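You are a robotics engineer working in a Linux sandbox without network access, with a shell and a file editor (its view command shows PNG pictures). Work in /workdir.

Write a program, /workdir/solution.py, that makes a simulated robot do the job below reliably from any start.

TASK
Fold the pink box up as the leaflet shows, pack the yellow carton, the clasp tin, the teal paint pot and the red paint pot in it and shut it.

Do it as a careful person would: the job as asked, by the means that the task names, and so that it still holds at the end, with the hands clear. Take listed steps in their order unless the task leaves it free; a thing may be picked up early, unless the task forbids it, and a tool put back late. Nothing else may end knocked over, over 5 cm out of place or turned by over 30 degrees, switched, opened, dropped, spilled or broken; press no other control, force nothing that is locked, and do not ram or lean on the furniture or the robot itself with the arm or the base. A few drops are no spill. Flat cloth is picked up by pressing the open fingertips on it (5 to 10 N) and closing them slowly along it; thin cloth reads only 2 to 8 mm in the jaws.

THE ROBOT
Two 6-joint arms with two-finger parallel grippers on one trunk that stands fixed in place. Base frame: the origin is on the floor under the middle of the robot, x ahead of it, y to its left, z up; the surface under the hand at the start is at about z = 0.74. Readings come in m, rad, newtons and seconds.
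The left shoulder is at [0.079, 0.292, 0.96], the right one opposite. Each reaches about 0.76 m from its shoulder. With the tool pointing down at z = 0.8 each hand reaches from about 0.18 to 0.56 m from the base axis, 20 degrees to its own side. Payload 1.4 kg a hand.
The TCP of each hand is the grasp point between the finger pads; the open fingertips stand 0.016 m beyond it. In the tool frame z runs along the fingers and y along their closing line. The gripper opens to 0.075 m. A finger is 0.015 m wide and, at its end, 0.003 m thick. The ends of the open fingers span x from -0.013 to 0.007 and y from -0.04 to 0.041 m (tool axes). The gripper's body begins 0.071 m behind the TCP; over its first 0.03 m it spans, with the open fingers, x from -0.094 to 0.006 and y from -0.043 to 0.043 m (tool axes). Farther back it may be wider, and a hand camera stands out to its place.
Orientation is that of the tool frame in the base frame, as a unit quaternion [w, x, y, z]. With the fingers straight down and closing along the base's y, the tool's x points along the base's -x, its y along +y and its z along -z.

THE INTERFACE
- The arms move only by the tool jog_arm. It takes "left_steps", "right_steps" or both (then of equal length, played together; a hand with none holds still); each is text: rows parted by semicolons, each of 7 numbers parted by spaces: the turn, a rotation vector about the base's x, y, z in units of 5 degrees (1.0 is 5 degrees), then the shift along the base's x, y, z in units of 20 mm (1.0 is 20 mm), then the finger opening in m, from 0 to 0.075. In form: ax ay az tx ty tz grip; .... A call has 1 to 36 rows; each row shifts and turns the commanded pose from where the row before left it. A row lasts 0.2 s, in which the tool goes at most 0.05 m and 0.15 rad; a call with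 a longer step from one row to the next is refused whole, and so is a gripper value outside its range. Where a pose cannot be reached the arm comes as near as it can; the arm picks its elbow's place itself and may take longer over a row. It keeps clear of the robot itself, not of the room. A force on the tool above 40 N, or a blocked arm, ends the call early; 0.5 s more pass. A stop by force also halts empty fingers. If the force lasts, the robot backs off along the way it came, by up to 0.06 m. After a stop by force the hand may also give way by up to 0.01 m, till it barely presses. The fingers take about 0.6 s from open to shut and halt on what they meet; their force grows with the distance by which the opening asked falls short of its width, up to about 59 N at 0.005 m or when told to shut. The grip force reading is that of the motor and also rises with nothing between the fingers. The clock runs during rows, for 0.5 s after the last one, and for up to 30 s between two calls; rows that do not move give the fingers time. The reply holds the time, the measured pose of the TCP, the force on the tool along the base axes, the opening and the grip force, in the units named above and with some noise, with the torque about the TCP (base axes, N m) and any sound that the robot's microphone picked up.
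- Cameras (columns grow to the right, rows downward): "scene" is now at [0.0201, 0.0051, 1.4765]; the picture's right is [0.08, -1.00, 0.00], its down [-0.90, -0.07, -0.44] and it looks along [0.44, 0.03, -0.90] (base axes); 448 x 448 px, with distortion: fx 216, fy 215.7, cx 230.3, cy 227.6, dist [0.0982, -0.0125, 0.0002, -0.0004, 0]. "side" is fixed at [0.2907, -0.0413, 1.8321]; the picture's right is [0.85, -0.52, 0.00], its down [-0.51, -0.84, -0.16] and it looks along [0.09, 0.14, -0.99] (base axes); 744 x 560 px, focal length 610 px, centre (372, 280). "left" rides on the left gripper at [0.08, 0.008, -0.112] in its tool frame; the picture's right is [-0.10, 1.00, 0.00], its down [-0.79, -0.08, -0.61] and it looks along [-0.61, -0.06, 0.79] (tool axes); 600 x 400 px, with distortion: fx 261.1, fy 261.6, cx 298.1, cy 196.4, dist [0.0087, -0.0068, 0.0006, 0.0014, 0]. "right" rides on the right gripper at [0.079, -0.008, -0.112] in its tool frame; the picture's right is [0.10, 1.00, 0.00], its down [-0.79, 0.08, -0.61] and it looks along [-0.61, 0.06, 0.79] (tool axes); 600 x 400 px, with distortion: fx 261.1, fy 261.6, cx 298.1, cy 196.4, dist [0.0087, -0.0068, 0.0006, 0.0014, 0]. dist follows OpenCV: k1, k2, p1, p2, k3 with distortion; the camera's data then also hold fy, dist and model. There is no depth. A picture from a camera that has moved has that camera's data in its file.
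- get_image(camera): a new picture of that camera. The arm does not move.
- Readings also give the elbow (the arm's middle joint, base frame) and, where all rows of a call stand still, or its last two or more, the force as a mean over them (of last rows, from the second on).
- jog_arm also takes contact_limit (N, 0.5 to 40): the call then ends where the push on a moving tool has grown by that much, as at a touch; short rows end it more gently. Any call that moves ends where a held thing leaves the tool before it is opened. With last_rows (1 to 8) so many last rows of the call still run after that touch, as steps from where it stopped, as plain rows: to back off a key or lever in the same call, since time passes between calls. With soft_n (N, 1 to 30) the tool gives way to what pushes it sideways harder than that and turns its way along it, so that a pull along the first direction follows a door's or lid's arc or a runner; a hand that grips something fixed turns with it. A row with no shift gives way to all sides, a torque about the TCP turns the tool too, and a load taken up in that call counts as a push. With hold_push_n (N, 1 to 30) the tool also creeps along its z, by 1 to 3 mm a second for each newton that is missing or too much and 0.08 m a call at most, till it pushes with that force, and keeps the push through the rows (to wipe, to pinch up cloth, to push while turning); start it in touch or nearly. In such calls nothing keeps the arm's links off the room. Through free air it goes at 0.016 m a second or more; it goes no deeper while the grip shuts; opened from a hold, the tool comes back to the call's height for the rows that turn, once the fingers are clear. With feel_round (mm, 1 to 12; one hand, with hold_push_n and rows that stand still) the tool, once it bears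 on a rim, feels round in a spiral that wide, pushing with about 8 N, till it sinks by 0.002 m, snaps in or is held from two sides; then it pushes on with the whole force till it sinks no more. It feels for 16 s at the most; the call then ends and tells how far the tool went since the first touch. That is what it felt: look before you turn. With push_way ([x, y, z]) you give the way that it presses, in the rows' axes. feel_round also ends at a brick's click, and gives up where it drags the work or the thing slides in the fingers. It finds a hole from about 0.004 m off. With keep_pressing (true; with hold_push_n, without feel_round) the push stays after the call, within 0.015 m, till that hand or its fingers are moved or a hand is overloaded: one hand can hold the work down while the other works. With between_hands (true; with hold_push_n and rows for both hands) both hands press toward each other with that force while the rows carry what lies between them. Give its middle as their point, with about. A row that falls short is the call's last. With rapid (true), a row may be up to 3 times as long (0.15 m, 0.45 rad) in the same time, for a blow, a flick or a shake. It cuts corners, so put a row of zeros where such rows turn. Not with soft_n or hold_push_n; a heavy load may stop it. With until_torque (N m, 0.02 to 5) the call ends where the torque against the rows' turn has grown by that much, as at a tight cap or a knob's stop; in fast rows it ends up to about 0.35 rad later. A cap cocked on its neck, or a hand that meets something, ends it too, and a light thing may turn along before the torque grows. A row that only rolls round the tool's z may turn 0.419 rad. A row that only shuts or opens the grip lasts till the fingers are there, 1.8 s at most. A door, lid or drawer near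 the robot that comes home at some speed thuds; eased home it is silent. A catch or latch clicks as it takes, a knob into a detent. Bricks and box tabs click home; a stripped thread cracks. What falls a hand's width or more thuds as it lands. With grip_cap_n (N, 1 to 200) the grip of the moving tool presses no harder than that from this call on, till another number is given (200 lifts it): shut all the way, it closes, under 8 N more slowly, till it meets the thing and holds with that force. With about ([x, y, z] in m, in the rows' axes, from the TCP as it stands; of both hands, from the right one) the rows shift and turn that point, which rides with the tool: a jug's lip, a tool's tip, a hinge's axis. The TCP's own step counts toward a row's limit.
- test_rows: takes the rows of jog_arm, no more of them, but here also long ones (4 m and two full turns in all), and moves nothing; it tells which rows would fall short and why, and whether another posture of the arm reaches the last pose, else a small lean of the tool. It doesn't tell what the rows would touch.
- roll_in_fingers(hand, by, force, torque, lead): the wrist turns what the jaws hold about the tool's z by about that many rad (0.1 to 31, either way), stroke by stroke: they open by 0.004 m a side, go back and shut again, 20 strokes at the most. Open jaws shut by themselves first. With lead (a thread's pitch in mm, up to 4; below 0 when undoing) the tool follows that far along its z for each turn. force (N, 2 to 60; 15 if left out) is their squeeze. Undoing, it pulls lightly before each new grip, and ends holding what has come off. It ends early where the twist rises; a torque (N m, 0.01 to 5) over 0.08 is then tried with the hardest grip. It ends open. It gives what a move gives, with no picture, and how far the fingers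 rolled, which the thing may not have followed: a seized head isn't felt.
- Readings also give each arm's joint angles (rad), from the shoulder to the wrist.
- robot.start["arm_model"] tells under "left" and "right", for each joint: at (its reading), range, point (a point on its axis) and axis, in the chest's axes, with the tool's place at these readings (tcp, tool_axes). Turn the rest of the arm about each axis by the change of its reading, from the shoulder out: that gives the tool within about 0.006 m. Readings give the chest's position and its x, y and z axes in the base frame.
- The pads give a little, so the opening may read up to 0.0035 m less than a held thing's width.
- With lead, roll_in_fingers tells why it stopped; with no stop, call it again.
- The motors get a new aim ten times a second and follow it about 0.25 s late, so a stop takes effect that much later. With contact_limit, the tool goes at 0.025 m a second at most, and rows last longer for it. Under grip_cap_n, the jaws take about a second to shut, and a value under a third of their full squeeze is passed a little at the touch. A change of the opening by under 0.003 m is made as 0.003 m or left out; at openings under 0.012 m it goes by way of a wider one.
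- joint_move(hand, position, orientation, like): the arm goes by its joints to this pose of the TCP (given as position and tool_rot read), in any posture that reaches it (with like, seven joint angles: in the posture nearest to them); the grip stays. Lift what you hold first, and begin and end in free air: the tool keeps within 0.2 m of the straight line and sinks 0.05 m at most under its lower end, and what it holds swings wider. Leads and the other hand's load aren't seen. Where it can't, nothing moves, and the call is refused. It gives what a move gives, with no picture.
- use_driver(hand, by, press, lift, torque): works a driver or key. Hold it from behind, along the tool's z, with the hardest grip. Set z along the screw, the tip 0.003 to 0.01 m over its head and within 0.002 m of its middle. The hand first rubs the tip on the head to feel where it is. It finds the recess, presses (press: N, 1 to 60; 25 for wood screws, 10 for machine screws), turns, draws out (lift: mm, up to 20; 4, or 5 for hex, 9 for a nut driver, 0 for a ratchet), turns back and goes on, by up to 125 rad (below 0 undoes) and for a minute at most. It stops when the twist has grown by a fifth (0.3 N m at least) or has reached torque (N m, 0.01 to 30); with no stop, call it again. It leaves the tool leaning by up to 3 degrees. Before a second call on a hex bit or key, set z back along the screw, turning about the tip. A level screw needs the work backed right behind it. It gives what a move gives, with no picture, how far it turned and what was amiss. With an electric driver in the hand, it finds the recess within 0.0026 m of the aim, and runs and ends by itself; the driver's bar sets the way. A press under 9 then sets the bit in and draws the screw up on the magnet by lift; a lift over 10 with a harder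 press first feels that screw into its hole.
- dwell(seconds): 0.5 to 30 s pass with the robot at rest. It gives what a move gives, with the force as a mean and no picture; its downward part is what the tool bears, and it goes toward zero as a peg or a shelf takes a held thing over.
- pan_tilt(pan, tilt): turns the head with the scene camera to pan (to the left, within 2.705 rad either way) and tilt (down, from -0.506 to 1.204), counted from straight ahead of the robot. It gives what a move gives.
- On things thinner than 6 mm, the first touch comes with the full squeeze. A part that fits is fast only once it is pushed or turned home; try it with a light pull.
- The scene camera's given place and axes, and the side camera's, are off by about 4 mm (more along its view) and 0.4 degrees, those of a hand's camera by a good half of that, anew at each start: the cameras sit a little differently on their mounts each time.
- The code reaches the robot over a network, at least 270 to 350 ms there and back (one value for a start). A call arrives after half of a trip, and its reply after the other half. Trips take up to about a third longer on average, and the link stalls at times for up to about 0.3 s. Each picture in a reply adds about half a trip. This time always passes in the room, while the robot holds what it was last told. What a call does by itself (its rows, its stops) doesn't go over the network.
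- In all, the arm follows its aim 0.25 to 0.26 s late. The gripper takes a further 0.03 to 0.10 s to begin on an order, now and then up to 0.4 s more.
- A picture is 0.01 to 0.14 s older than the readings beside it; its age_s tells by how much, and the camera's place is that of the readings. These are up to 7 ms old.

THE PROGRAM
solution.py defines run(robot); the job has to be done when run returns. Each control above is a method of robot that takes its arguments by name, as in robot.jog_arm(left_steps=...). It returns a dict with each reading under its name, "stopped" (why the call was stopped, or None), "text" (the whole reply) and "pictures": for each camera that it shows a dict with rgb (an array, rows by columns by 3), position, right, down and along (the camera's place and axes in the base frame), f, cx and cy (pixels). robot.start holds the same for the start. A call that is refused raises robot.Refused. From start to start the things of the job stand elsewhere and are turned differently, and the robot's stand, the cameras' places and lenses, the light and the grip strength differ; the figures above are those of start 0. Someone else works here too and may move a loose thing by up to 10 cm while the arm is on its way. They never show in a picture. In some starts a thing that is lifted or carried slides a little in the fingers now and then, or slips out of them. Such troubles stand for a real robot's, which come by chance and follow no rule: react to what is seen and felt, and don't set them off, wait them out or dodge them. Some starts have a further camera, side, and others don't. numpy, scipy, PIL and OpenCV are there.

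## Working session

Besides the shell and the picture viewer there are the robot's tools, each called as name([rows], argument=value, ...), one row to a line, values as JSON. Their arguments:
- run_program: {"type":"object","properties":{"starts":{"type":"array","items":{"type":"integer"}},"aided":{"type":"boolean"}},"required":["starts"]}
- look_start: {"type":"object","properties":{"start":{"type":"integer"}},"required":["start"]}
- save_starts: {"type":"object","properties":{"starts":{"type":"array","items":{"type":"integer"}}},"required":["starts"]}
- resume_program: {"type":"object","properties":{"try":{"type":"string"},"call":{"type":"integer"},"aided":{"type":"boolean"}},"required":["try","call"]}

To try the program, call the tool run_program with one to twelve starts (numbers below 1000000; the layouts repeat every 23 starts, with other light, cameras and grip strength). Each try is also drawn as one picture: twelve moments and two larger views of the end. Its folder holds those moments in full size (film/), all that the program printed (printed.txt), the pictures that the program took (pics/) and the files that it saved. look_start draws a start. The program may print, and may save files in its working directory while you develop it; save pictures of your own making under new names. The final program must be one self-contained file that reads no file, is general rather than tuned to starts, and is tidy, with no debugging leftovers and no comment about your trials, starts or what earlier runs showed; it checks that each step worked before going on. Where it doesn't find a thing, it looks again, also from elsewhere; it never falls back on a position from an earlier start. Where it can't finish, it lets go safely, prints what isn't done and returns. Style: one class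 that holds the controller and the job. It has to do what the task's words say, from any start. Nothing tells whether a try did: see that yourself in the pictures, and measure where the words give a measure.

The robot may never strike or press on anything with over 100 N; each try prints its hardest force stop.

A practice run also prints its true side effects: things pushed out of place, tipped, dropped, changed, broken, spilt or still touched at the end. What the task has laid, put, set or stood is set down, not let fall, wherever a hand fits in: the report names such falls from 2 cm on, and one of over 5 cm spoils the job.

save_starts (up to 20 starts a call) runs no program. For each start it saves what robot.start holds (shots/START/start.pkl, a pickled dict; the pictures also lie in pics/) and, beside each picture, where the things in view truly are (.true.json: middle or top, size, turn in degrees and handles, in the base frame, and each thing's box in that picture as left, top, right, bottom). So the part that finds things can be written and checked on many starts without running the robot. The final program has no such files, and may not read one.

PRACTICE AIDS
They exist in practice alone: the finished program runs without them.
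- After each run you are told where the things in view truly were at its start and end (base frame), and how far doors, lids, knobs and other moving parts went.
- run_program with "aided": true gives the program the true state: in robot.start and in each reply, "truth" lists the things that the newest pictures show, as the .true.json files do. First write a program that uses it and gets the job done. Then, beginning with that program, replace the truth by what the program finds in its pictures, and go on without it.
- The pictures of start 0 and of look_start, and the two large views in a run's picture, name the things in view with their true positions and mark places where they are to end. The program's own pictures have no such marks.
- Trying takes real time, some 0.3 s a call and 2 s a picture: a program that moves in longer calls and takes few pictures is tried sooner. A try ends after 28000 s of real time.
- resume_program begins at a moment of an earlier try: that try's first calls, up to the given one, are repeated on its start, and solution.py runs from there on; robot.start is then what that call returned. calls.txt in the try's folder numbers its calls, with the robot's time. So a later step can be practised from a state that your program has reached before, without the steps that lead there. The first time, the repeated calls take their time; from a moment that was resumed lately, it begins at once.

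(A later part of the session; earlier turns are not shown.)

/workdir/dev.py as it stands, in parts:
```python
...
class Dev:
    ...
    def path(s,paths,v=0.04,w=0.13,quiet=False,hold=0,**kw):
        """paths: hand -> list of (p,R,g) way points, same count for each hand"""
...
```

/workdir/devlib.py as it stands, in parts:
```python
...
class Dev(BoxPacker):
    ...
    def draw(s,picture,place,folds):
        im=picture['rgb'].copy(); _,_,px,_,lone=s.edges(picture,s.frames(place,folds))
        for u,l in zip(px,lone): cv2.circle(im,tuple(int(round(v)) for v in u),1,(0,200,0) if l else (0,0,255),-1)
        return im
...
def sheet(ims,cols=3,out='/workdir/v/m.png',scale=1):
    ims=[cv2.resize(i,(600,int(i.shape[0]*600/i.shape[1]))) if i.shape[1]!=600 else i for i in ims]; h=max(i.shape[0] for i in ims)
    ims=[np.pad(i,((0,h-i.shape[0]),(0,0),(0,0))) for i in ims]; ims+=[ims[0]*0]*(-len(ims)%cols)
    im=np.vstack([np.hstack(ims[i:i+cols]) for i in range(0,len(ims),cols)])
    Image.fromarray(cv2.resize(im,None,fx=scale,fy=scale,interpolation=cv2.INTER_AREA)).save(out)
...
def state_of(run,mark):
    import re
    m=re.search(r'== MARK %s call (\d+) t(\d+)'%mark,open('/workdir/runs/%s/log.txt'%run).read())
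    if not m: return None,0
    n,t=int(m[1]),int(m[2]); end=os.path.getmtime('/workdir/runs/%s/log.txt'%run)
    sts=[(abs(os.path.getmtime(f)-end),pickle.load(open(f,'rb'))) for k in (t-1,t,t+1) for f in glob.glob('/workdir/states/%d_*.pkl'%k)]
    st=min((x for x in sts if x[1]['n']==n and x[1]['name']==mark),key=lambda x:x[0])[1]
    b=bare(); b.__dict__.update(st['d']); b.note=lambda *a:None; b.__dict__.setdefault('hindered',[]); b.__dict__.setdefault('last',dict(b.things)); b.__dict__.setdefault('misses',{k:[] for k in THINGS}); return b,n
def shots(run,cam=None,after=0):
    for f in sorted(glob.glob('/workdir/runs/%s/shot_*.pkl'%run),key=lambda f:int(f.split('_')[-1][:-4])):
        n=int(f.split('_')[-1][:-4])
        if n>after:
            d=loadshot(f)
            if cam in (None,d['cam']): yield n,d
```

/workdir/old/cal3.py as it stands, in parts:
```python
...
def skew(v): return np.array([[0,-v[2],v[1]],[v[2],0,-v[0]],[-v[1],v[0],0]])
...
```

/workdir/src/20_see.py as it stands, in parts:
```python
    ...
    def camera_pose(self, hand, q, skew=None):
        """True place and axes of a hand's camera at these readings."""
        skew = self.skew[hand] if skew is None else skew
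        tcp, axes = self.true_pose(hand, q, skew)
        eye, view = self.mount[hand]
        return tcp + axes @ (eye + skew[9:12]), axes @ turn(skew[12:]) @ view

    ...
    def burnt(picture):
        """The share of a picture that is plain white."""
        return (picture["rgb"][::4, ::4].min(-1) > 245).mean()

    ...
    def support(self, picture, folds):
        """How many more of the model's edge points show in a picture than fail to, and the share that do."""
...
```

View /workdir/v/m.png

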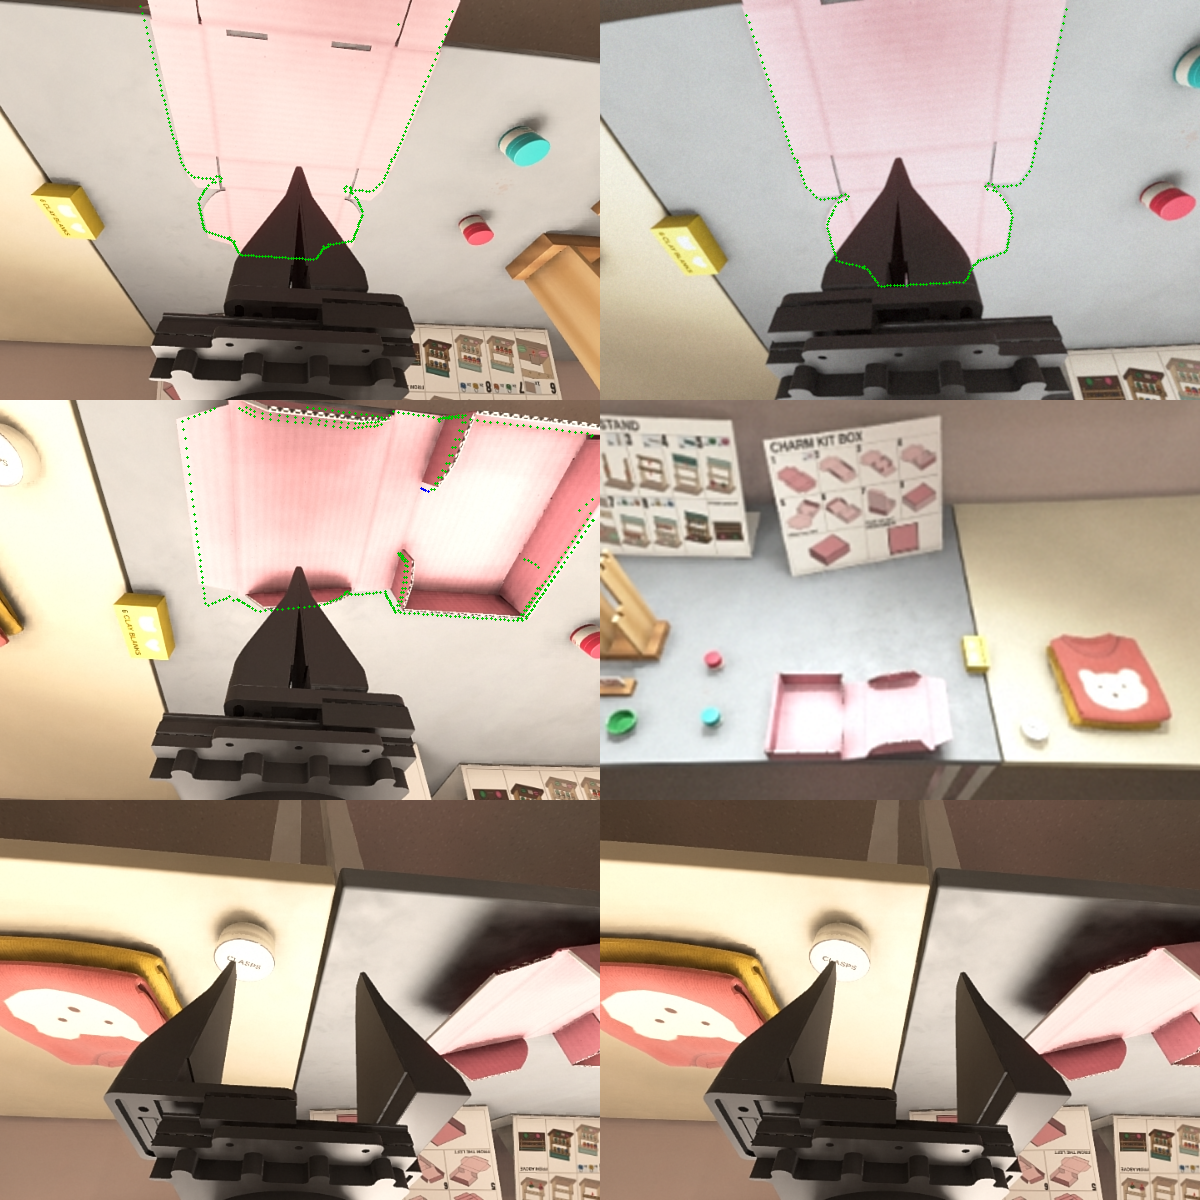

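```bash
cd /workdir && sed -n 270,375p src/20_see.py; grep -n "def calibrate" -A0 src/*.py; python - <<'E'
import sys; sys.path.insert(0,'/workdir')
from devlib import *
b,n=state_of('092_start122','survey'); np.set_printoptions(precision=3); print({h:b.skew[h]/ARM_SPREAD for h in SIDE})
S=dict(shots('092_start122')); ims=[]
for k,d in S.items():
    if k<45 and d['cam']=='right':
        p=dict(d['pic']); p['eye'],p['view']=b.camera_pose('right',p['q']); ims.append(b.draw(p,b.place,b.folds)); print(k,round(b.burnt(p),3),round(b.support(p,b.folds)[1],2),end='; ')
sheet(ims,cols=3,scale=0.8)
E
```

```text
    def overview(self, pan=0.0):
        """A picture from the head with both arms out of its way."""
        self.park(*SIDE)
        self.swing_aside()
        self.reading = self.robot.pan_tilt(pan=pan, tilt=1.0)
        picture = self.shoot("scene")
        self.park(*SIDE)
        return picture

    def panels(self, place, folds):
        """The corners of each panel in the world."""
        return [np.array([flat(corner) for corner in panel.corners]) @ axes.T + shift
                for panel, axes, shift in zip(PANELS.values(), *self.frames(place, folds))]

    @staticmethod
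    def paint(shape, outlines):
        """A mask with these outlines (rows, columns) filled."""
        mask = np.zeros(shape, np.uint8)
        for outline in outlines:
            cv2.fillPoly(mask, [np.round(outline[:, 1::-1]).astype(np.int32)], 1)
        return mask

    def find_box(self, picture):
        """Finds the box, folded as far as it is, in a picture from the head."""
        step, eye = 5.0, picture["eye"]
        points, colours = self.plan_view(picture, (-80, -650), (1050, 650), step)
        pink = np.log(colours + 8) @ (1.3, -1.6, 0.6)
        middle = pink[(np.abs(points[..., :2] - (480, 0)) < (180, 330)).all(-1)]
        pink = ((pink - np.percentile(middle, 30)) / np.ptp(np.percentile(middle, (30, 88)))).clip(0, 1)
        pink[points[..., 0] < HIDDEN] = 0.5
        best, guess = -np.inf, flat(self.place)
        for yaw in range(0, 360, 3):
            shadows = [eye + (corners - eye) * eye[2] / (eye[2] - corners[:, 2:])
                       for corners in self.panels((*guess[:2], yaw), self.folds)]
            shape = self.paint((129, 129), [(shadow - guess) / step + 64 for shadow in shadows]).astype(np.float32)
            shape = 2 * shape - cv2.dilate(shape, np.ones((11, 11)))
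            score = cv2.matchTemplate(pink.astype(np.float32), shape, cv2.TM_CCORR) / (shape > 0).sum()
            if score.max() > best:
                row, column = np.unravel_index(score.argmax(), score.shape)
                best, self.place = score.max(), np.array([*points[row + 64, column + 64, :2], wrap(yaw)])
        self.place = self.fit(picture, camera=(3, 0.002), place=(10, 4), reaches=(5, 3, 2))[1]
        return best > 0.5

    def survey_poses(self, hand, count=8):
        """Poses that differ well from each other and in which the hand's camera sees the blank."""
        side, picture = SIDE[hand], self.robot.start["pictures"][hand]
        corners = np.concatenate(self.panels(self.place, self.folds))
        poses = []
        for x, y, z, lean, pitch, roll in itertools.product(
                (310, 390, 470, 550), (-70, 20, 110), (100, 150), (-10, 15, 40), (0, 25), (-40, 0, 90)):
            axes = about(EX, -side * lean) @ about(EY, -pitch) @ about(EZ, -side * roll) @ self.stance(hand, EY)
            aim = Aim(np.array([x, side * y, z], float), axes, 0.0, np.zeros(3))
            q, wrist = self.joints(hand, aim), aim.tcp - axes @ WRIST_TO_TCP
            eye, view = self.camera_pose(hand, q)
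            pixels = self.project(dict(picture, eye=eye, view=view), corners)
            if (self.slack(hand, aim) > 0.2 and min(eye[0], wrist[0] - 40) > 200 and eye[2] > 120
                    and max(abs(eye[1]), abs(wrist[1])) < 240
                    and ((pixels > 0) & (pixels < (600, 280))).all(1).mean() > 0.45):
                poses.append((q, aim))
        chosen = [self.joints(hand, self.aim[hand])]
        picked = []
        for _ in range(min(count, len(poses))):
            picked.append(max(poses, key=lambda pose: min(np.linalg.norm(pose[0] - q) for q in chosen)))
            chosen.append(picked[-1][0])
        order = min(itertools.permutations(range(len(picked))),
                    key=lambda tour: np.abs(np.diff([chosen[k + 1] for k in (-1, *tour, -1)], axis=0)).max(1).sum())
        return [picked[k][1] for k in order]

    def calibrate(self):
        """Learns where each hand and its camera truly are from pictures of the flat blank."""
        sights, first = [], self.place.copy()
        for hand in SIDE:
            for aim in self.survey_poses(hand):
                self.travel({hand: aim}, over=100)
                picture = self.shoot(hand)
                self.glare[hand] += (self.burnt(picture) - self.glare[hand]) / 5
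                seen, _, _, information, agree = self.fit(picture, camera=(15, 0.06), reaches=(36, 30, 20, 12, 8, 5, 3, 3))
                if agree > 50:
                    lever = np.eye(6)
                    lever[:3, 3:] = np.cross(np.eye(3), seen["eye"] - self.true_pose(hand)[0]).T
                    doubt = np.linalg.inv(information) + lever @ np.diag([0.8] * 3 + [0.003] * 3) ** 2 @ lever.T
                    sights.append((hand, picture["q"], self.place.copy(), seen["eye"], seen["view"],
                                   np.linalg.inv(np.linalg.cholesky(doubt))))
                    self.adjust(sights, first)
            self.park(hand)
        return all(sum(sight[0] == hand for sight in sights) >= 4 for hand in SIDE)

    def adjust(self, sights, first):
        """The arms' errors and the blank's place that explain all sights of it best."""
        def misfit(x):
            skews, place = dict(zip(SIDE, x[:30].reshape(2, 15) * ARM_SPREAD)), first + x[30:] * (6, 6, 1)
            errors = [x]
            for hand, q, assumed, eye, view, weight in sights:
                swing = about(EZ, place[2] - assumed[2])
                own_eye, own_view = self.camera_pose(hand, q, skews[hand])
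                errors.append(weight @ np.r_[flat(place) + swing @ (eye - flat(assumed)) - own_eye,
                                             turn_of(swing @ view @ own_view.T)])
            return np.concatenate(errors)

        start = np.r_[self.skew["left"] / ARM_SPREAD, self.skew["right"] / ARM_SPREAD, (self.place - first) / (6, 6, 1)]
        result = least_squares(misfit, start, loss="soft_l1", f_scale=2, max_nfev=12)
        self.place = first + result.x[30:] * (6, 6, 1)
        for hand, skew in zip(SIDE, result.x[:30].reshape(2, 15) * ARM_SPREAD):
            q = self.joints(hand, self.aim[hand])
            self.skew[hand] = skew
            self.aim[hand] = Aim(*self.true_pose(hand, q), *self.aim[hand][2:])
src/20_see.py:338:    def calibrate(self):
{'left': array([-0.84 ,  0.198,  0.483,  0.162, -0.129, -1.776,  0.201, -0.609, -0.105, -2.227, -0.381,  0.627,  0.056,  0.716,  0.256]), 'right': array([-0.616, -1.025,  1.068, -0.244,  0.228,  0.27 , -0.136,  0.596, -0.325,  0.599,  0.188, -0.933,  0.388,  1.523, -0.036])}
27 0.002 0.28; 30 0.003 0.39; 32 0.0 0.49; 34 0.02 0.27; 36 0.0 0.48; 38 0.002 0.33; 40 0.01 0.21; 43 0.034 0.37; 
```

View /workdir/v/m.png

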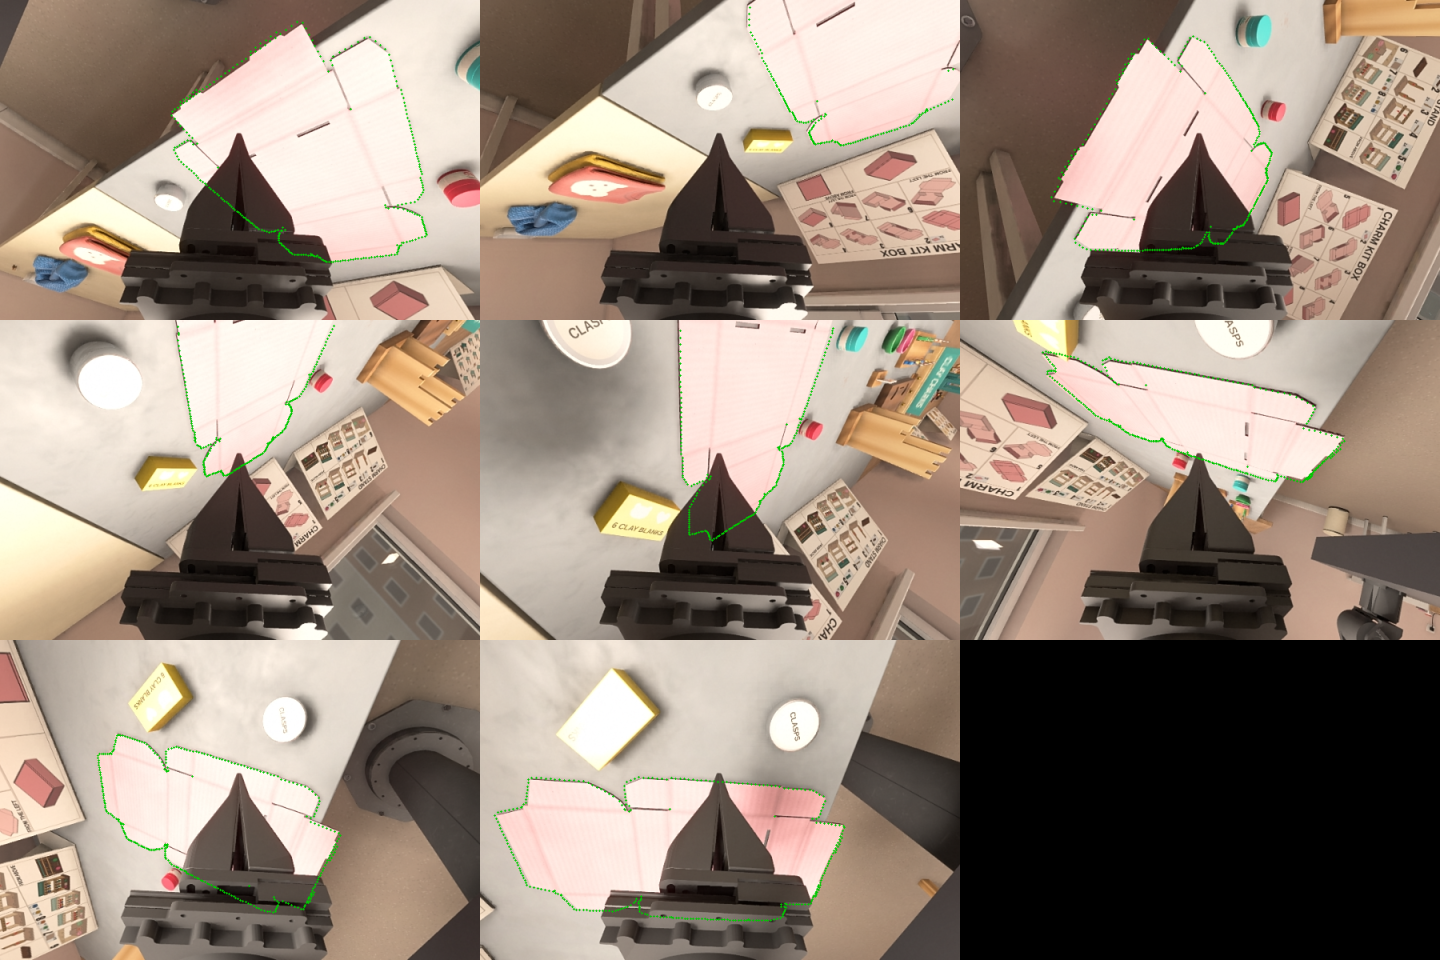

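```bash
cd /workdir && ls && wc -l src/*.py && cat src/00_head.py
```

```text
__pycache__
build.py
chk1.py
chk2.py
dev.py
devlib.py
dry.py
dry2.py
dry3.py
e1.py
e2.py
e3.py
e4.py
e5.py
ed.py
fallback_071.py
fallback_091.py
fit0.py
fitbody.py
inbox.py
lat.py
lib.py
mont.py
old
pics
rs.py
runs
shots
show.sh
solution.py
src
start0
states
stiff.py
stub.py
t0.py
t1.py
t2.py
t_bias.py
t_bias2.py
t_cal.py
t_cal2.py
t_col.py
t_drop.py
t_ears.py
t_fp.py
t_front.py
t_g.py
t_grasp.py
t_hov.py
t_hov2.py
t_layouts.py
t_map.py
t_match.py
t_scene.py
t_seek.py
t_show.py
t_show2.py
t_show3.py
v
  146 src/00_head.py
  243 src/10_arm.py
  375 src/20_see.py
  499 src/30_fold.py
  402 src/40_things.py
   91 src/50_job.py
 1756 total
"""Folds the pink mailer box, packs the four things of the kit into it and shuts it.

Lengths are in mm, angles of the card in degrees, joint angles in rad. The world frame is the
robot's base frame lifted to the table top. The box has a frame of its own in the middle of its
floor: u runs across it, v towards the lid.
"""
import itertools
import re
from collections import namedtuple
from contextlib import suppress
from functools import partial

import cv2
import numpy as np
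from scipy import ndimage
from scipy.optimize import least_squares
from scipy.spatial.transform import Rotation

EX, EY, EZ = np.eye(3)
ORIGIN = 740.0 * EZ
SIDE = {"left": 1, "right": -1}
OTHER = {"left": "right", "right": "left"}

# The arms.
JOINT_RANGE = np.array([[-2.58, 2.58], [-1.536, 2.059], [0.035, 3.054],
                        [-1.536, 1.536], [0.035, 3.107], [-2.059, 2.059]])
JOINT_STIFFNESS = 1e3 * np.array([320, 350, 350, 17, 16.5, 10])
JOINT_FRICTION = 1e-3 * np.array([0.7, 1.5, 1.5, 4.5, 4.5, 5.0])
UPPER_ARM, FOREARM, WRIST, ELBOW_KINK = 264.0, 252.24, 74.0, 0.24017
WRIST_TO_TCP = np.array([44.0, 0.0, 166.3])
# How far the fingers reach beyond the TCP, and where their pads hold a thing (tool axes).
FINGER_END, PADS = 16.0, (-3, 0, 7)
# What a hand is to do: where its TCP is to be, its tool axes, its opening and the force that it is to exert.
Aim = namedtuple("Aim", "tcp axes grip force")
# A jog row, with the aim, the commanded pose and the joints' last directions that it leaves, and the aims to come.
Row = namedtuple("Row", "text aim pose heading rest")
# Spread of an arm's errors: joint zeros, place of the shoulder, place and turn of its camera.
ARM_SPREAD = np.array([.015, .015, .015, .07, .04, .04, 25, 10, 10, 2, 2, 2, .005, .005, .005])

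# Corners of a gripper from the middle of its fingertips: x, y outside the finger, z (tool axes).
GRIPPER = np.array([(7, 3, 0), (-13, 3, 0), (6, 12, -28), (-40, 12, -28), (6, 33, -62), (-94, 33, -80),
                    (6, 38, -114), (-94, 38, -120), (82, -10, -128), (114, -10, -148)])
TRUNK_FRONT, TRUNK_TOP, SHOULDER_RADIUS = 157.0, 124.0, 75.0

# The things to pack: the hand that takes each, its size, the sums of log red, green and blue by which it
# stands out from the table, how far its shape alone counts from near, how clearly it has to show in the
# box, its place and heading there, and how far beside that place it comes down. The lid's wings need
# the room along the side walls.
Thing = namedtuple("Thing", "hand length width height tints shape faint slot beside")
THINGS = {
    "yellow carton": Thing("right", 85, 48, 26, [(3, 3, -3)], 0.6, 0.32, (27, 20, 0), 0),
    "clasp tin": Thing("right", 50, 50, 22, [(3, 3, 3)], 1.0, 0.42, (-41, 20, 0), -6),
    "teal paint pot": Thing("left", 34, 34, 32, [(-4, 4, 0), (-4, -2, 6)], 0.5, 0.4, (-32, -29, -90), 0),
    "red paint pot": Thing("left", 34, 34, 32, [(4, -4, 0), (6, 10, -16)], 0.5, 0.27, (32, -29, -90), 0),
}
PACKING_PITCHES = (16, 24, 32)
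ALL_PITCHES = (-24, -16, -8, 0, 8, 16, 24, 32, 41, 50)

# The map of the table, and how far out the trunk hides the table from the head.
CELL, MAP_LOW, MAP_HIGH, HIDDEN = 4.0, (150, -620), (860, 620), 200.0

# The blank: each panel with its parent, a point of its crease, the way out from it, its corners.
CARD = 2.5
Panel = namedtuple("Panel", "parent crease out corners")


def across(near_width, near, far_width, far):
    """Corners of a panel that lies across the middle line of the blank."""
    return [(-near_width, near), (near_width, near), (far_width, far), (-far_width, far)]


PANELS = {
    "floor": Panel(None, (0, 0), (0, 1), across(86.5, -71.5, 86.5, 71.5)),
    "front wall": Panel("floor", (0, -71.5), (0, -1), across(87.5, -71.5, 87.5, -116.6)),
    "wall top": Panel("front wall", (0, -116.6), (0, -1), across(84, -116.6, 84, -123.4)),
    "inner wall": Panel("wall top", (0, -123.4), (0, -1), across(84, -123.4, 81.5, -167)),
    "back wall": Panel("floor", (0, 71.5), (0, 1), across(87.5, 71.5, 87.5, 116.6)),
    "lid": Panel("back wall", (0, 116.6), (0, 1), across(82, 116.6, 82, 250)),
    "flap": Panel("lid", (0, 250), (0, 1), across(77, 250, 66, 288)),
}
for _name, _parent, _crease, _out, _corners in [
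        ("side", "floor", (86.5, 0), (1, 0), [(86.5, -68.2), (132, -68.2), (132, 68.2), (86.5, 68.2)]),
        ("front ear", "{} side", (110, -68.2), (0, -1),
         [(89.5, -68.2), (130, -68.2), (130, -106), (120, -127), (89.5, -127)]),
        ("back ear", "{} side", (110, 68.2), (0, 1),
         [(89.5, 68.2), (130, 68.2), (130, 101), (120, 121.5), (89.5, 121.5)]),
        ("wing", "lid", (82, 183), (1, 0),
         [(82, 123.5), (94, 127.5), (104, 138), (119.5, 165), (119.5, 229), (82, 244.4)]),
        ("tab", "inner wall", (48, -167), (0, -1), [(31, -167), (64.5, -167), (64, -170), (31.5, -170)])]:
    for _hand, _side in SIDE.items():
        _flip = np.array([-_side, 1])
        PANELS[f"{_hand} {_name}"] = Panel(_parent.format(_hand), _crease * _flip, _out * _flip, _corners * _flip)

SIDES_UP = {f"{hand} {name}": angle for hand in SIDE for name, angle in (("side", 90), ("front ear", 90), ("back ear", 88))}
TRAY = {**SIDES_UP, "front wall": 90, "wall top": 81, "inner wall": 99}
SPRUNG = {"front wall": 48, "wall top": 54, "inner wall": 55}
SHUT, AJAR = {"back wall": 88, "lid": 93, "flap": 86}, {"back wall": 45, "lid": 42, "flap": 55}

# Where the box stands for each part of the work (x, y from the lane, turn), how far it is folded when
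# it gets there, and the room that the hands need beside it (from and to in u, from and to in v).
Station = namedtuple("Station", "place folds room")
STATIONS = {
    "sides": Station((372, 0, -90), {}, (-215, 215, -5, 90)),
    "front": Station((414, 0, -45), SIDES_UP, (-60, 25, -250, 0)),
    "wings": Station((350, 0, -90), TRAY, (-220, 220, 180, 270)),
    "lid": Station((400, 60, -180), TRAY, (-80, 5, 0, 390)),
}
PIVOT = 60.0
# Points near the blank's rim by which it is drawn over the table.
HOLDS = [(0, -140), (0, 266)] + [(side * u, v) for side in (1, -1) for u, v in
                                 ((108, -95), (108, 0), (108, 92), (98, 195), (55, -140), (45, 266), (50, 0), (50, 150))]


class Stuck(Exception):
    """The job cannot go on."""


def turn(vector):
    """Rotation matrix of a rotation vector."""
    return cv2.Rodrigues(np.asarray(vector, float))[0]


def turn_of(matrix):
    """Rotation vector of a rotation matrix."""
    return Rotation.from_matrix(matrix).as_rotvec()


def about(axis, degrees):
    return turn(np.asarray(axis) * np.radians(degrees))


def unit(vectors):
    return vectors / np.maximum(np.linalg.norm(vectors, axis=-1, keepdims=True), 1e-9)


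def flat(point, z=0.0):
    """The point over or under the given one at height z."""
    return np.array([point[0], point[1], z], float)


def polar(degrees):
    return np.array([np.cos(np.radians(degrees)), np.sin(np.radians(degrees))])


def wrap(degrees, period=360):
    return (degrees + period / 2) % period - period / 2
```

```bash
cd /workdir && cat src/20_see.py
```

```text
    # ------------------------------------------------------------------ cameras

    @staticmethod
    def read_place(picture):
        """Place and axes of a camera as its picture tells them."""
        view = np.column_stack([picture[key] for key in ("right", "down", "along")])
        return 1e3 * np.array(picture["position"]) - ORIGIN, Rotation.from_matrix(view).as_matrix()

    def camera_pose(self, hand, q, skew=None):
        """True place and axes of a hand's camera at these readings."""
        skew = self.skew[hand] if skew is None else skew
        tcp, axes = self.true_pose(hand, q, skew)
        eye, view = self.mount[hand]
        return tcp + axes @ (eye + skew[9:12]), axes @ turn(skew[12:]) @ view

    @staticmethod
    def burnt(picture):
        """The share of a picture that is plain white."""
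        return (picture["rgb"][::4, ::4].min(-1) > 245).mean()

    def shoot(self, camera):
        """A new picture, with the camera's place `eye` and its axes `view` in the world frame.

        The exposure wavers, so a picture that is burnt out is taken again.
        """
        pictures = []
        while len(pictures) < 4 and all(self.burnt(picture) > 0.035 for picture in pictures):
            pictures.append(dict(self.robot.get_image(camera=camera)["pictures"][camera]))
        picture = min(pictures, key=self.burnt)
        eye, view = self.read_place(picture)
        if camera in SIDE:
            axes = view @ self.mount[camera][1].T
            picture["q"] = self.inverse(camera, eye - axes @ self.mount[camera][0], axes)
            eye, view = self.camera_pose(camera, picture["q"])
        picture.update(eye=eye, view=view, smooth=cv2.GaussianBlur(picture["rgb"].astype(np.float32), (0, 0), 0.7))
        return picture

    @staticmethod
    def project(picture, points):
        """Pixels of world points; those behind the camera or far to its side land outside the picture."""
        seen = (points - picture["eye"]) @ picture["view"]
        x, y = np.moveaxis(seen[..., :2] / np.maximum(seen[..., 2:], 1.0), -1, 0)
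        k1, k2, p1, p2, _ = picture.get("dist", np.zeros(5))
        square = np.minimum(x * x + y * y, 3.0)
        gain = 1 + k1 * square + k2 * square ** 2
        x, y = x * gain + 2 * p1 * x * y + p2 * (square + 2 * x * x), y * gain + 2 * p2 * x * y + p1 * (square + 2 * y * y)
        pixels = np.stack([picture["f"] * x + picture["cx"], picture.get("fy", picture["f"]) * y + picture["cy"]], -1)
        return np.where(seen[..., 2:] > 20, pixels, -1e4).clip(-1e4, 1e4)

    @staticmethod
    def sample(picture, pixels):
        """Colours at a grid of pixels; black outside the picture."""
        return cv2.remap(picture["smooth"], pixels.astype(np.float32), None, cv2.INTER_LINEAR)

    def plan_view(self, picture, low, high, step, z=0.0):
        """A grid of points between two corners at height z, and the picture's colours at them."""
        x, y = np.meshgrid(np.arange(low[0], high[0], step), np.arange(low[1], high[1], step), indexing="ij")
        points = np.stack([x, y, np.full(x.shape, z)], -1)
        return points, self.sample(picture, self.project(picture, points))

    # ------------------------------------------------------------------ the model of the box

    @staticmethod
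    def frames(place, folds):
        """For each panel, the turn and shift that take its points from the flat blank into the world."""
        frames = {None: (about(EZ, place[2]), flat(place, CARD / 2))}
        for name, panel in PANELS.items():
            axes, shift = frames[panel.parent]
            if folds.get(name):
                bend, crease = about((panel.out[1], -panel.out[0], 0), folds[name]), flat(panel.crease)
                axes, shift = axes @ bend, shift + axes @ (crease - bend @ crease)
            frames[name] = axes, shift
        return tuple(np.array([frames[name][k] for name in PANELS]) for k in (0, 1))

    def spot(self, u, v, z=0.0):
        """World point of a point in the box's frame."""
        return flat(self.place) + self.way(u, v, z)

    def way(self, u, v, z=0.0):
        """World direction of a direction in the box's frame."""
        return about(EZ, self.place[2]) @ (u, v, z)

    @staticmethod
    def sides(corners):
        """Start, run and outward normal of each side of a convex polygon."""
        corners = np.array(corners, float)
        runs = np.roll(corners, -1, 0) - corners
        normals = unit(runs[:, ::-1] * (1, -1))
        return corners, runs, normals * np.sign(((corners - corners.mean(0)) * normals).sum(1))[:, None]

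    def first_hit(self, frames, eye, rays):
        """For each ray from the eye, the first panel that it meets (-1: none) and how far off that is."""
        hit, depth = np.full(len(rays), -1), np.full(len(rays), np.inf)
        for index, (panel, axes, shift) in enumerate(zip(PANELS.values(), *frames)):
            start, runs = (eye - shift) @ axes, rays @ axes
            reach = -start[2] / np.where(np.abs(runs[:, 2]) < 1e-6, 1e-6, runs[:, 2])
            corners, _, normals = self.sides(panel.corners)
            inside = ((start + reach[:, None] * runs)[:, :2] @ normals.T <= (corners * normals).sum(1)).all(1)
            nearer = inside & (reach > 0) & (reach < depth)
            hit[nearer], depth[nearer] = index, reach[nearer]
        return hit, depth

    def borders(self):
        """Points round the panels: their panel, place, run and way out in it, and whether the card is cut there."""
        found = []
        for index, panel in enumerate(PANELS.values()):
            for corner, run, normal in zip(*self.sides(panel.corners)):
                length = np.linalg.norm(run)
                found += [(index, *(corner + run * at / length), 0, *run / length, 0, *normal, 0)
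                          for at in np.linspace(3, length - 3, int(length / 5)) if length > 12]
        owner, local, runs, outs = np.split(np.array(found), (1, 4, 7), axis=1)
        blank = self.frames(np.zeros(3), {})
        cut = self.first_hit(blank, 1e6 * EZ, unit(local + 0.5 * outs - 1e6 * EZ))[0] < 0
        return owner[:, 0].astype(int), local, runs, outs, cut

    def edges(self, picture, frames):
        """The box's edges that show in a picture.

        Gives points on them as panel and place in it, their pixels, the normals in the picture, and
        whether the pink ends there, at the room or at a white cut face, or only changes its shade.
        """
        owner, local, runs, outs, cut = (np.repeat(part, 2, axis=0) for part in self.rims)
        local[:, 2] = np.resize((CARD / 2, -CARD / 2), len(local))
        faces, runs, outs = (np.einsum("nij,nj->ni", frames[0][owner], part) for part in (unit(local * EZ), runs, outs))
        points = self.carried(frames, owner, local)
        rays = points - picture["eye"]
        depth = np.linalg.norm(rays, axis=1)
        white = cut & ((rays * outs).sum(1) < -0.25 * depth)
        beyond = unit(np.cross(runs, rays))
        beyond *= np.sign((beyond * np.where(white[:, None], -faces, outs)).sum(1))[:, None]
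        within, front = self.first_hit(frames, picture["eye"], unit(rays - 2 * beyond))
        behind, far = self.first_hit(frames, picture["eye"], unit(rays + 3.5 * beyond))
        bent = np.abs((frames[0][behind][:, :, 2] * faces).sum(1)) < 0.8
        outline = (((beyond * faces).sum(1) > 0) & ((beyond * outs).sum(1) > 0.12)
                   & ((behind < 0) | (far > depth + 14) & (behind != owner) & (bent | (points[:, 2] > 9))))
        pixels = self.project(picture, points)
        keep = ((within >= 0) & (front > depth - 6) & (far > depth - 6) & ("q" in picture or points[:, 0] > HIDDEN)
                & np.where(white, (behind < 0) | (points[:, 2] > 9), outline)
                & (pixels > 6).all(1) & (pixels < np.array(picture["rgb"].shape[1::-1]) - 7).all(1))
        along = unit(self.project(picture, points + runs) - pixels)
        normals = along[:, ::-1] * (1, -1)
        normals *= np.sign(((self.project(picture, points + beyond) - pixels) * normals).sum(1))[:, None]
        return owner[keep], local[keep], pixels[keep], normals[keep], (white | (behind < 0))[keep]

    @staticmethod
    def carried(frames, owner, local):
        return np.einsum("nij,nj->ni", frames[0][owner], local) + frames[1][owner]

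    def contrast(self, picture, pixels, normals, lone, reach):
        """Offsets across each edge and how much the picture looks like that edge there (1: clearly)."""
        offsets = np.arange(-reach - 2.5, reach + 2.6, 0.5)
        colours = self.sample(picture, pixels[:, None] + normals[:, None] * offsets[:, None]) + 8
        logs = np.log(colours)
        step = logs[:, 3:-7] - logs[:, 7:-3]
        outline = (1.25 * step[..., 0] - step[..., 1]) / 0.08
        shade = np.abs(step.mean(-1)) / 0.05
        light = colours[..., 0] > 0.3 * np.percentile(picture["smooth"][::8, ::8, 0], 90)
        open_view = light[:, :-10] & light[:, 10:]
        in_view = (open_view.mean(1) > 0.5) & (colours.min((1, 2)) < 248)
        return offsets[5:-5], np.where(lone[:, None], outline, shade) * open_view, in_view

    def fit(self, picture, camera=(0, 0), place=(0, 0), folds=None, reaches=(12, 8, 5, 3, 3)):
        """Fits the model to the edges in a picture.

        `camera` and `place` give the spread of their shift and turn, `folds` that of each crease
        that may have moved. Gives the picture with its camera moved, the box's place, its folds,
        the information on the change of all these, and the number of edge points that agree.
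        """
        folds = folds or {}
        spread = np.r_[np.repeat(camera, 3), place[0], place[0], place[1], list(folds.values())]
        free = np.flatnonzero(spread)

        def state(x):
            change = np.zeros(len(spread))
            change[free] = x * spread[free]
            bent = {name: self.folds[name] + by for name, by in zip(folds, change[9:])}
            return (dict(picture, eye=picture["eye"] + change[:3], view=turn(change[3:6]) @ picture["view"]),
                    self.place + change[6:9], {**self.folds, **bent})

        x, information, agree = np.zeros(len(free)), np.eye(len(free)), 0
        for reach in reaches:
            moved, *box = state(x)
            owner, local, pixels, normals, lone = self.edges(moved, self.frames(*box))
            if len(owner) < 12:
                break
            offsets, strength, _ = self.contrast(picture, pixels, normals, lone, reach)
            strength = np.sqrt(strength.clip(0))
            best = (strength * (1 - 0.4 * (offsets / reach) ** 2))[:, 1:-1].argmax(1) + 1
            before, peak, after = (strength[np.arange(len(best)), best + k] for k in (-1, 0, 1))
            off = offsets[best] + (0.25 * (after - before) / np.maximum(2 * peak - before - after, 1e-3)).clip(-.5, .5)
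            slopes = np.zeros((len(owner), len(free)))
            for k, nudge in enumerate(0.01 * np.eye(len(free))):
                moved, *box = state(x + nudge)
                shifted = self.project(moved, self.carried(self.frames(*box), owner, local))
                slopes[:, k] = ((shifted - pixels) * normals).sum(1) / 0.01
            step, scale = np.zeros(len(free)), reach / 4
            for _ in range(6):
                weight = (peak > 0.8) * np.where(lone, 0.5, 0.2) / (scale ** 2 + (off - slopes @ step) ** 2)
                information = (slopes.T * weight) @ slopes + np.eye(len(free))
                step = np.linalg.solve(information, (slopes.T * weight) @ off - x)
            x = x + step
            agree = int(((peak > 0.8) & (np.abs(off - slopes @ step) < 1)).sum())
        return *state(x), information / np.outer(spread[free], spread[free]), agree

    def support(self, picture, folds):
        """How many more of the model's edge points show in a picture than fail to, and the share that do."""
        _, _, pixels, normals, lone = self.edges(picture, self.frames(self.place, folds))
        if not len(pixels):
            return 0.0, 0.0
        _, strength, in_view = self.contrast(picture, pixels, normals, lone, 2)
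        shown = strength.max(1).clip(0, 1.5)[in_view & lone] / 1.5
        return (shown - 0.4).sum(), shown.sum() / max(len(shown), 40)

    def measure(self, picture, names):
        """Updates the box's place and the named folds from a picture; gives the share of its edges that show."""
        for reaches in (20, 12, 8, 5, 3), (5, 3):
            self.place = self.fit(picture, place=(8, 3), reaches=reaches)[1]
            for name in names:
                self.folds[name] = max(range(-4, 125, 4), key=lambda angle: (
                    self.support(picture, {**self.folds, name: angle})[0] - abs(angle - self.folds[name]) / 100))
        _, self.place, self.folds, _, _ = self.fit(picture, place=(4, 2), folds=dict.fromkeys(names, 4), reaches=(4, 3))
        return self.support(picture, self.folds)[1]

    def viewpoint(self, hand, point, height):
        """An aim from which the hand's camera sees a point of the table from above, clear of the fingers."""
        for pitch in range(-10, 41, 5):
            axes = self.stance(hand, EY, pitch=pitch)
            eye = flat(point, height) - EX * height * np.tan(np.radians(pitch + 19))
            aim = Aim(eye - axes @ self.mount[hand][0], axes, 0.0, np.zeros(3))
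            if self.slack(hand, aim) > 0.1:
                break
        return aim._replace(tcp=np.maximum(aim.tcp, (250, -np.inf, height - 140)))

    def glance(self, hand, u, v, names=(), guesses=({},), height=270.0):
        """Looks at the box from over one of its points; updates its place and the named folds if the model fits.

        `guesses` are the folds from which the search begins. Gives the picture, or None if it does not fit.
        """
        place, folds = self.place.copy(), dict(self.folds)
        with suppress(Stuck):
            self.travel({hand: self.viewpoint(hand, self.spot(u, v), height)}, over=125 if len(guesses) < 2 else 230)
        picture, fits = self.shoot(hand), [(0.55, place, folds)]
        for guess in guesses:
            self.place, self.folds = place.copy(), {**folds, **guess}
            fits.append((self.measure(picture, names), self.place, self.folds))
        share, self.place, self.folds = max(fits, key=lambda fit: fit[0])
        return picture if share > 0.55 else None

    def look(self, u, v, *names, guesses=({},)):
        """Glances with the clearer or the nearer camera; if that fails, from the head, with the other, and from lower."""
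        for hand in SIDE:
            if self.aim[hand].force.any():
                self.let_go(hand, rise=90)
        best = "right" if self.glare["right"] < self.glare["left"] + 0.05 else "left"
        if SIDE[best] * self.spot(u, v)[1] < -140:
            best = OTHER[best]
        views = (best, 270), (best, 270), (OTHER[best], 270), (best, 225), (OTHER[best], 225)
        for attempt, (hand, height) in enumerate(views):
            if attempt == 1:
                self.find_box(self.overview())
            self.park(OTHER[hand])
            picture = self.glance(hand, u, v, names, guesses, height)
            if picture:
                return picture
        raise Stuck("the box does not look as it should")

    # ------------------------------------------------------------------ finding the blank

    def overview(self, pan=0.0):
        """A picture from the head with both arms out of its way."""
        self.park(*SIDE)
        self.swing_aside()
        self.reading = self.robot.pan_tilt(pan=pan, tilt=1.0)
        picture = self.shoot("scene")
        self.park(*SIDE)
        return picture

    def panels(self, place, folds):
        """The corners of each panel in the world."""
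        return [np.array([flat(corner) for corner in panel.corners]) @ axes.T + shift
                for panel, axes, shift in zip(PANELS.values(), *self.frames(place, folds))]

    @staticmethod
    def paint(shape, outlines):
        """A mask with these outlines (rows, columns) filled."""
        mask = np.zeros(shape, np.uint8)
        for outline in outlines:
            cv2.fillPoly(mask, [np.round(outline[:, 1::-1]).astype(np.int32)], 1)
        return mask

    def find_box(self, picture):
        """Finds the box, folded as far as it is, in a picture from the head."""
        step, eye = 5.0, picture["eye"]
        points, colours = self.plan_view(picture, (-80, -650), (1050, 650), step)
        pink = np.log(colours + 8) @ (1.3, -1.6, 0.6)
        middle = pink[(np.abs(points[..., :2] - (480, 0)) < (180, 330)).all(-1)]
        pink = ((pink - np.percentile(middle, 30)) / np.ptp(np.percentile(middle, (30, 88)))).clip(0, 1)
        pink[points[..., 0] < HIDDEN] = 0.5
        best, guess = -np.inf, flat(self.place)
        for yaw in range(0, 360, 3):
            shadows = [eye + (corners - eye) * eye[2] / (eye[2] - corners[:, 2:])
                       for corners in self.panels((*guess[:2], yaw), self.folds)]
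            shape = self.paint((129, 129), [(shadow - guess) / step + 64 for shadow in shadows]).astype(np.float32)
            shape = 2 * shape - cv2.dilate(shape, np.ones((11, 11)))
            score = cv2.matchTemplate(pink.astype(np.float32), shape, cv2.TM_CCORR) / (shape > 0).sum()
            if score.max() > best:
                row, column = np.unravel_index(score.argmax(), score.shape)
                best, self.place = score.max(), np.array([*points[row + 64, column + 64, :2], wrap(yaw)])
        self.place = self.fit(picture, camera=(3, 0.002), place=(10, 4), reaches=(5, 3, 2))[1]
        return best > 0.5

    def survey_poses(self, hand, count=8):
        """Poses that differ well from each other and in which the hand's camera sees the blank."""
        side, picture = SIDE[hand], self.robot.start["pictures"][hand]
        corners = np.concatenate(self.panels(self.place, self.folds))
        poses = []
        for x, y, z, lean, pitch, roll in itertools.product(
                (310, 390, 470, 550), (-70, 20, 110), (100, 150), (-10, 15, 40), (0, 25), (-40, 0, 90)):
            axes = about(EX, -side * lean) @ about(EY, -pitch) @ about(EZ, -side * roll) @ self.stance(hand, EY)
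            aim = Aim(np.array([x, side * y, z], float), axes, 0.0, np.zeros(3))
            q, wrist = self.joints(hand, aim), aim.tcp - axes @ WRIST_TO_TCP
            eye, view = self.camera_pose(hand, q)
            pixels = self.project(dict(picture, eye=eye, view=view), corners)
            if (self.slack(hand, aim) > 0.2 and min(eye[0], wrist[0] - 40) > 200 and eye[2] > 120
                    and max(abs(eye[1]), abs(wrist[1])) < 240
                    and ((pixels > 0) & (pixels < (600, 280))).all(1).mean() > 0.45):
                poses.append((q, aim))
        chosen = [self.joints(hand, self.aim[hand])]
        picked = []
        for _ in range(min(count, len(poses))):
            picked.append(max(poses, key=lambda pose: min(np.linalg.norm(pose[0] - q) for q in chosen)))
            chosen.append(picked[-1][0])
        order = min(itertools.permutations(range(len(picked))),
                    key=lambda tour: np.abs(np.diff([chosen[k + 1] for k in (-1, *tour, -1)], axis=0)).max(1).sum())
        return [picked[k][1] for k in order]

    def calibrate(self):
        """Learns where each hand and its camera truly are from pictures of the flat blank."""
        sights, first = [], self.place.copy()
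        for hand in SIDE:
            for aim in self.survey_poses(hand):
                self.travel({hand: aim}, over=100)
                picture = self.shoot(hand)
                self.glare[hand] += (self.burnt(picture) - self.glare[hand]) / 5
                seen, _, _, information, agree = self.fit(picture, camera=(15, 0.06), reaches=(36, 30, 20, 12, 8, 5, 3, 3))
                if agree > 50:
                    lever = np.eye(6)
                    lever[:3, 3:] = np.cross(np.eye(3), seen["eye"] - self.true_pose(hand)[0]).T
                    doubt = np.linalg.inv(information) + lever @ np.diag([0.8] * 3 + [0.003] * 3) ** 2 @ lever.T
                    sights.append((hand, picture["q"], self.place.copy(), seen["eye"], seen["view"],
                                   np.linalg.inv(np.linalg.cholesky(doubt))))
                    self.adjust(sights, first)
            self.park(hand)
        return all(sum(sight[0] == hand for sight in sights) >= 4 for hand in SIDE)

    def adjust(self, sights, first):
        """The arms' errors and the blank's place that explain all sights of it best."""
        def misfit(x):
            skews, place = dict(zip(SIDE, x[:30].reshape(2, 15) * ARM_SPREAD)), first + x[30:] * (6, 6, 1)
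            errors = [x]
            for hand, q, assumed, eye, view, weight in sights:
                swing = about(EZ, place[2] - assumed[2])
                own_eye, own_view = self.camera_pose(hand, q, skews[hand])
                errors.append(weight @ np.r_[flat(place) + swing @ (eye - flat(assumed)) - own_eye,
                                             turn_of(swing @ view @ own_view.T)])
            return np.concatenate(errors)

        start = np.r_[self.skew["left"] / ARM_SPREAD, self.skew["right"] / ARM_SPREAD, (self.place - first) / (6, 6, 1)]
        result = least_squares(misfit, start, loss="soft_l1", f_scale=2, max_nfev=12)
        self.place = first + result.x[30:] * (6, 6, 1)
        for hand, skew in zip(SIDE, result.x[:30].reshape(2, 15) * ARM_SPREAD):
            q = self.joints(hand, self.aim[hand])
            self.skew[hand] = skew
            self.aim[hand] = Aim(*self.true_pose(hand, q), *self.aim[hand][2:])
```

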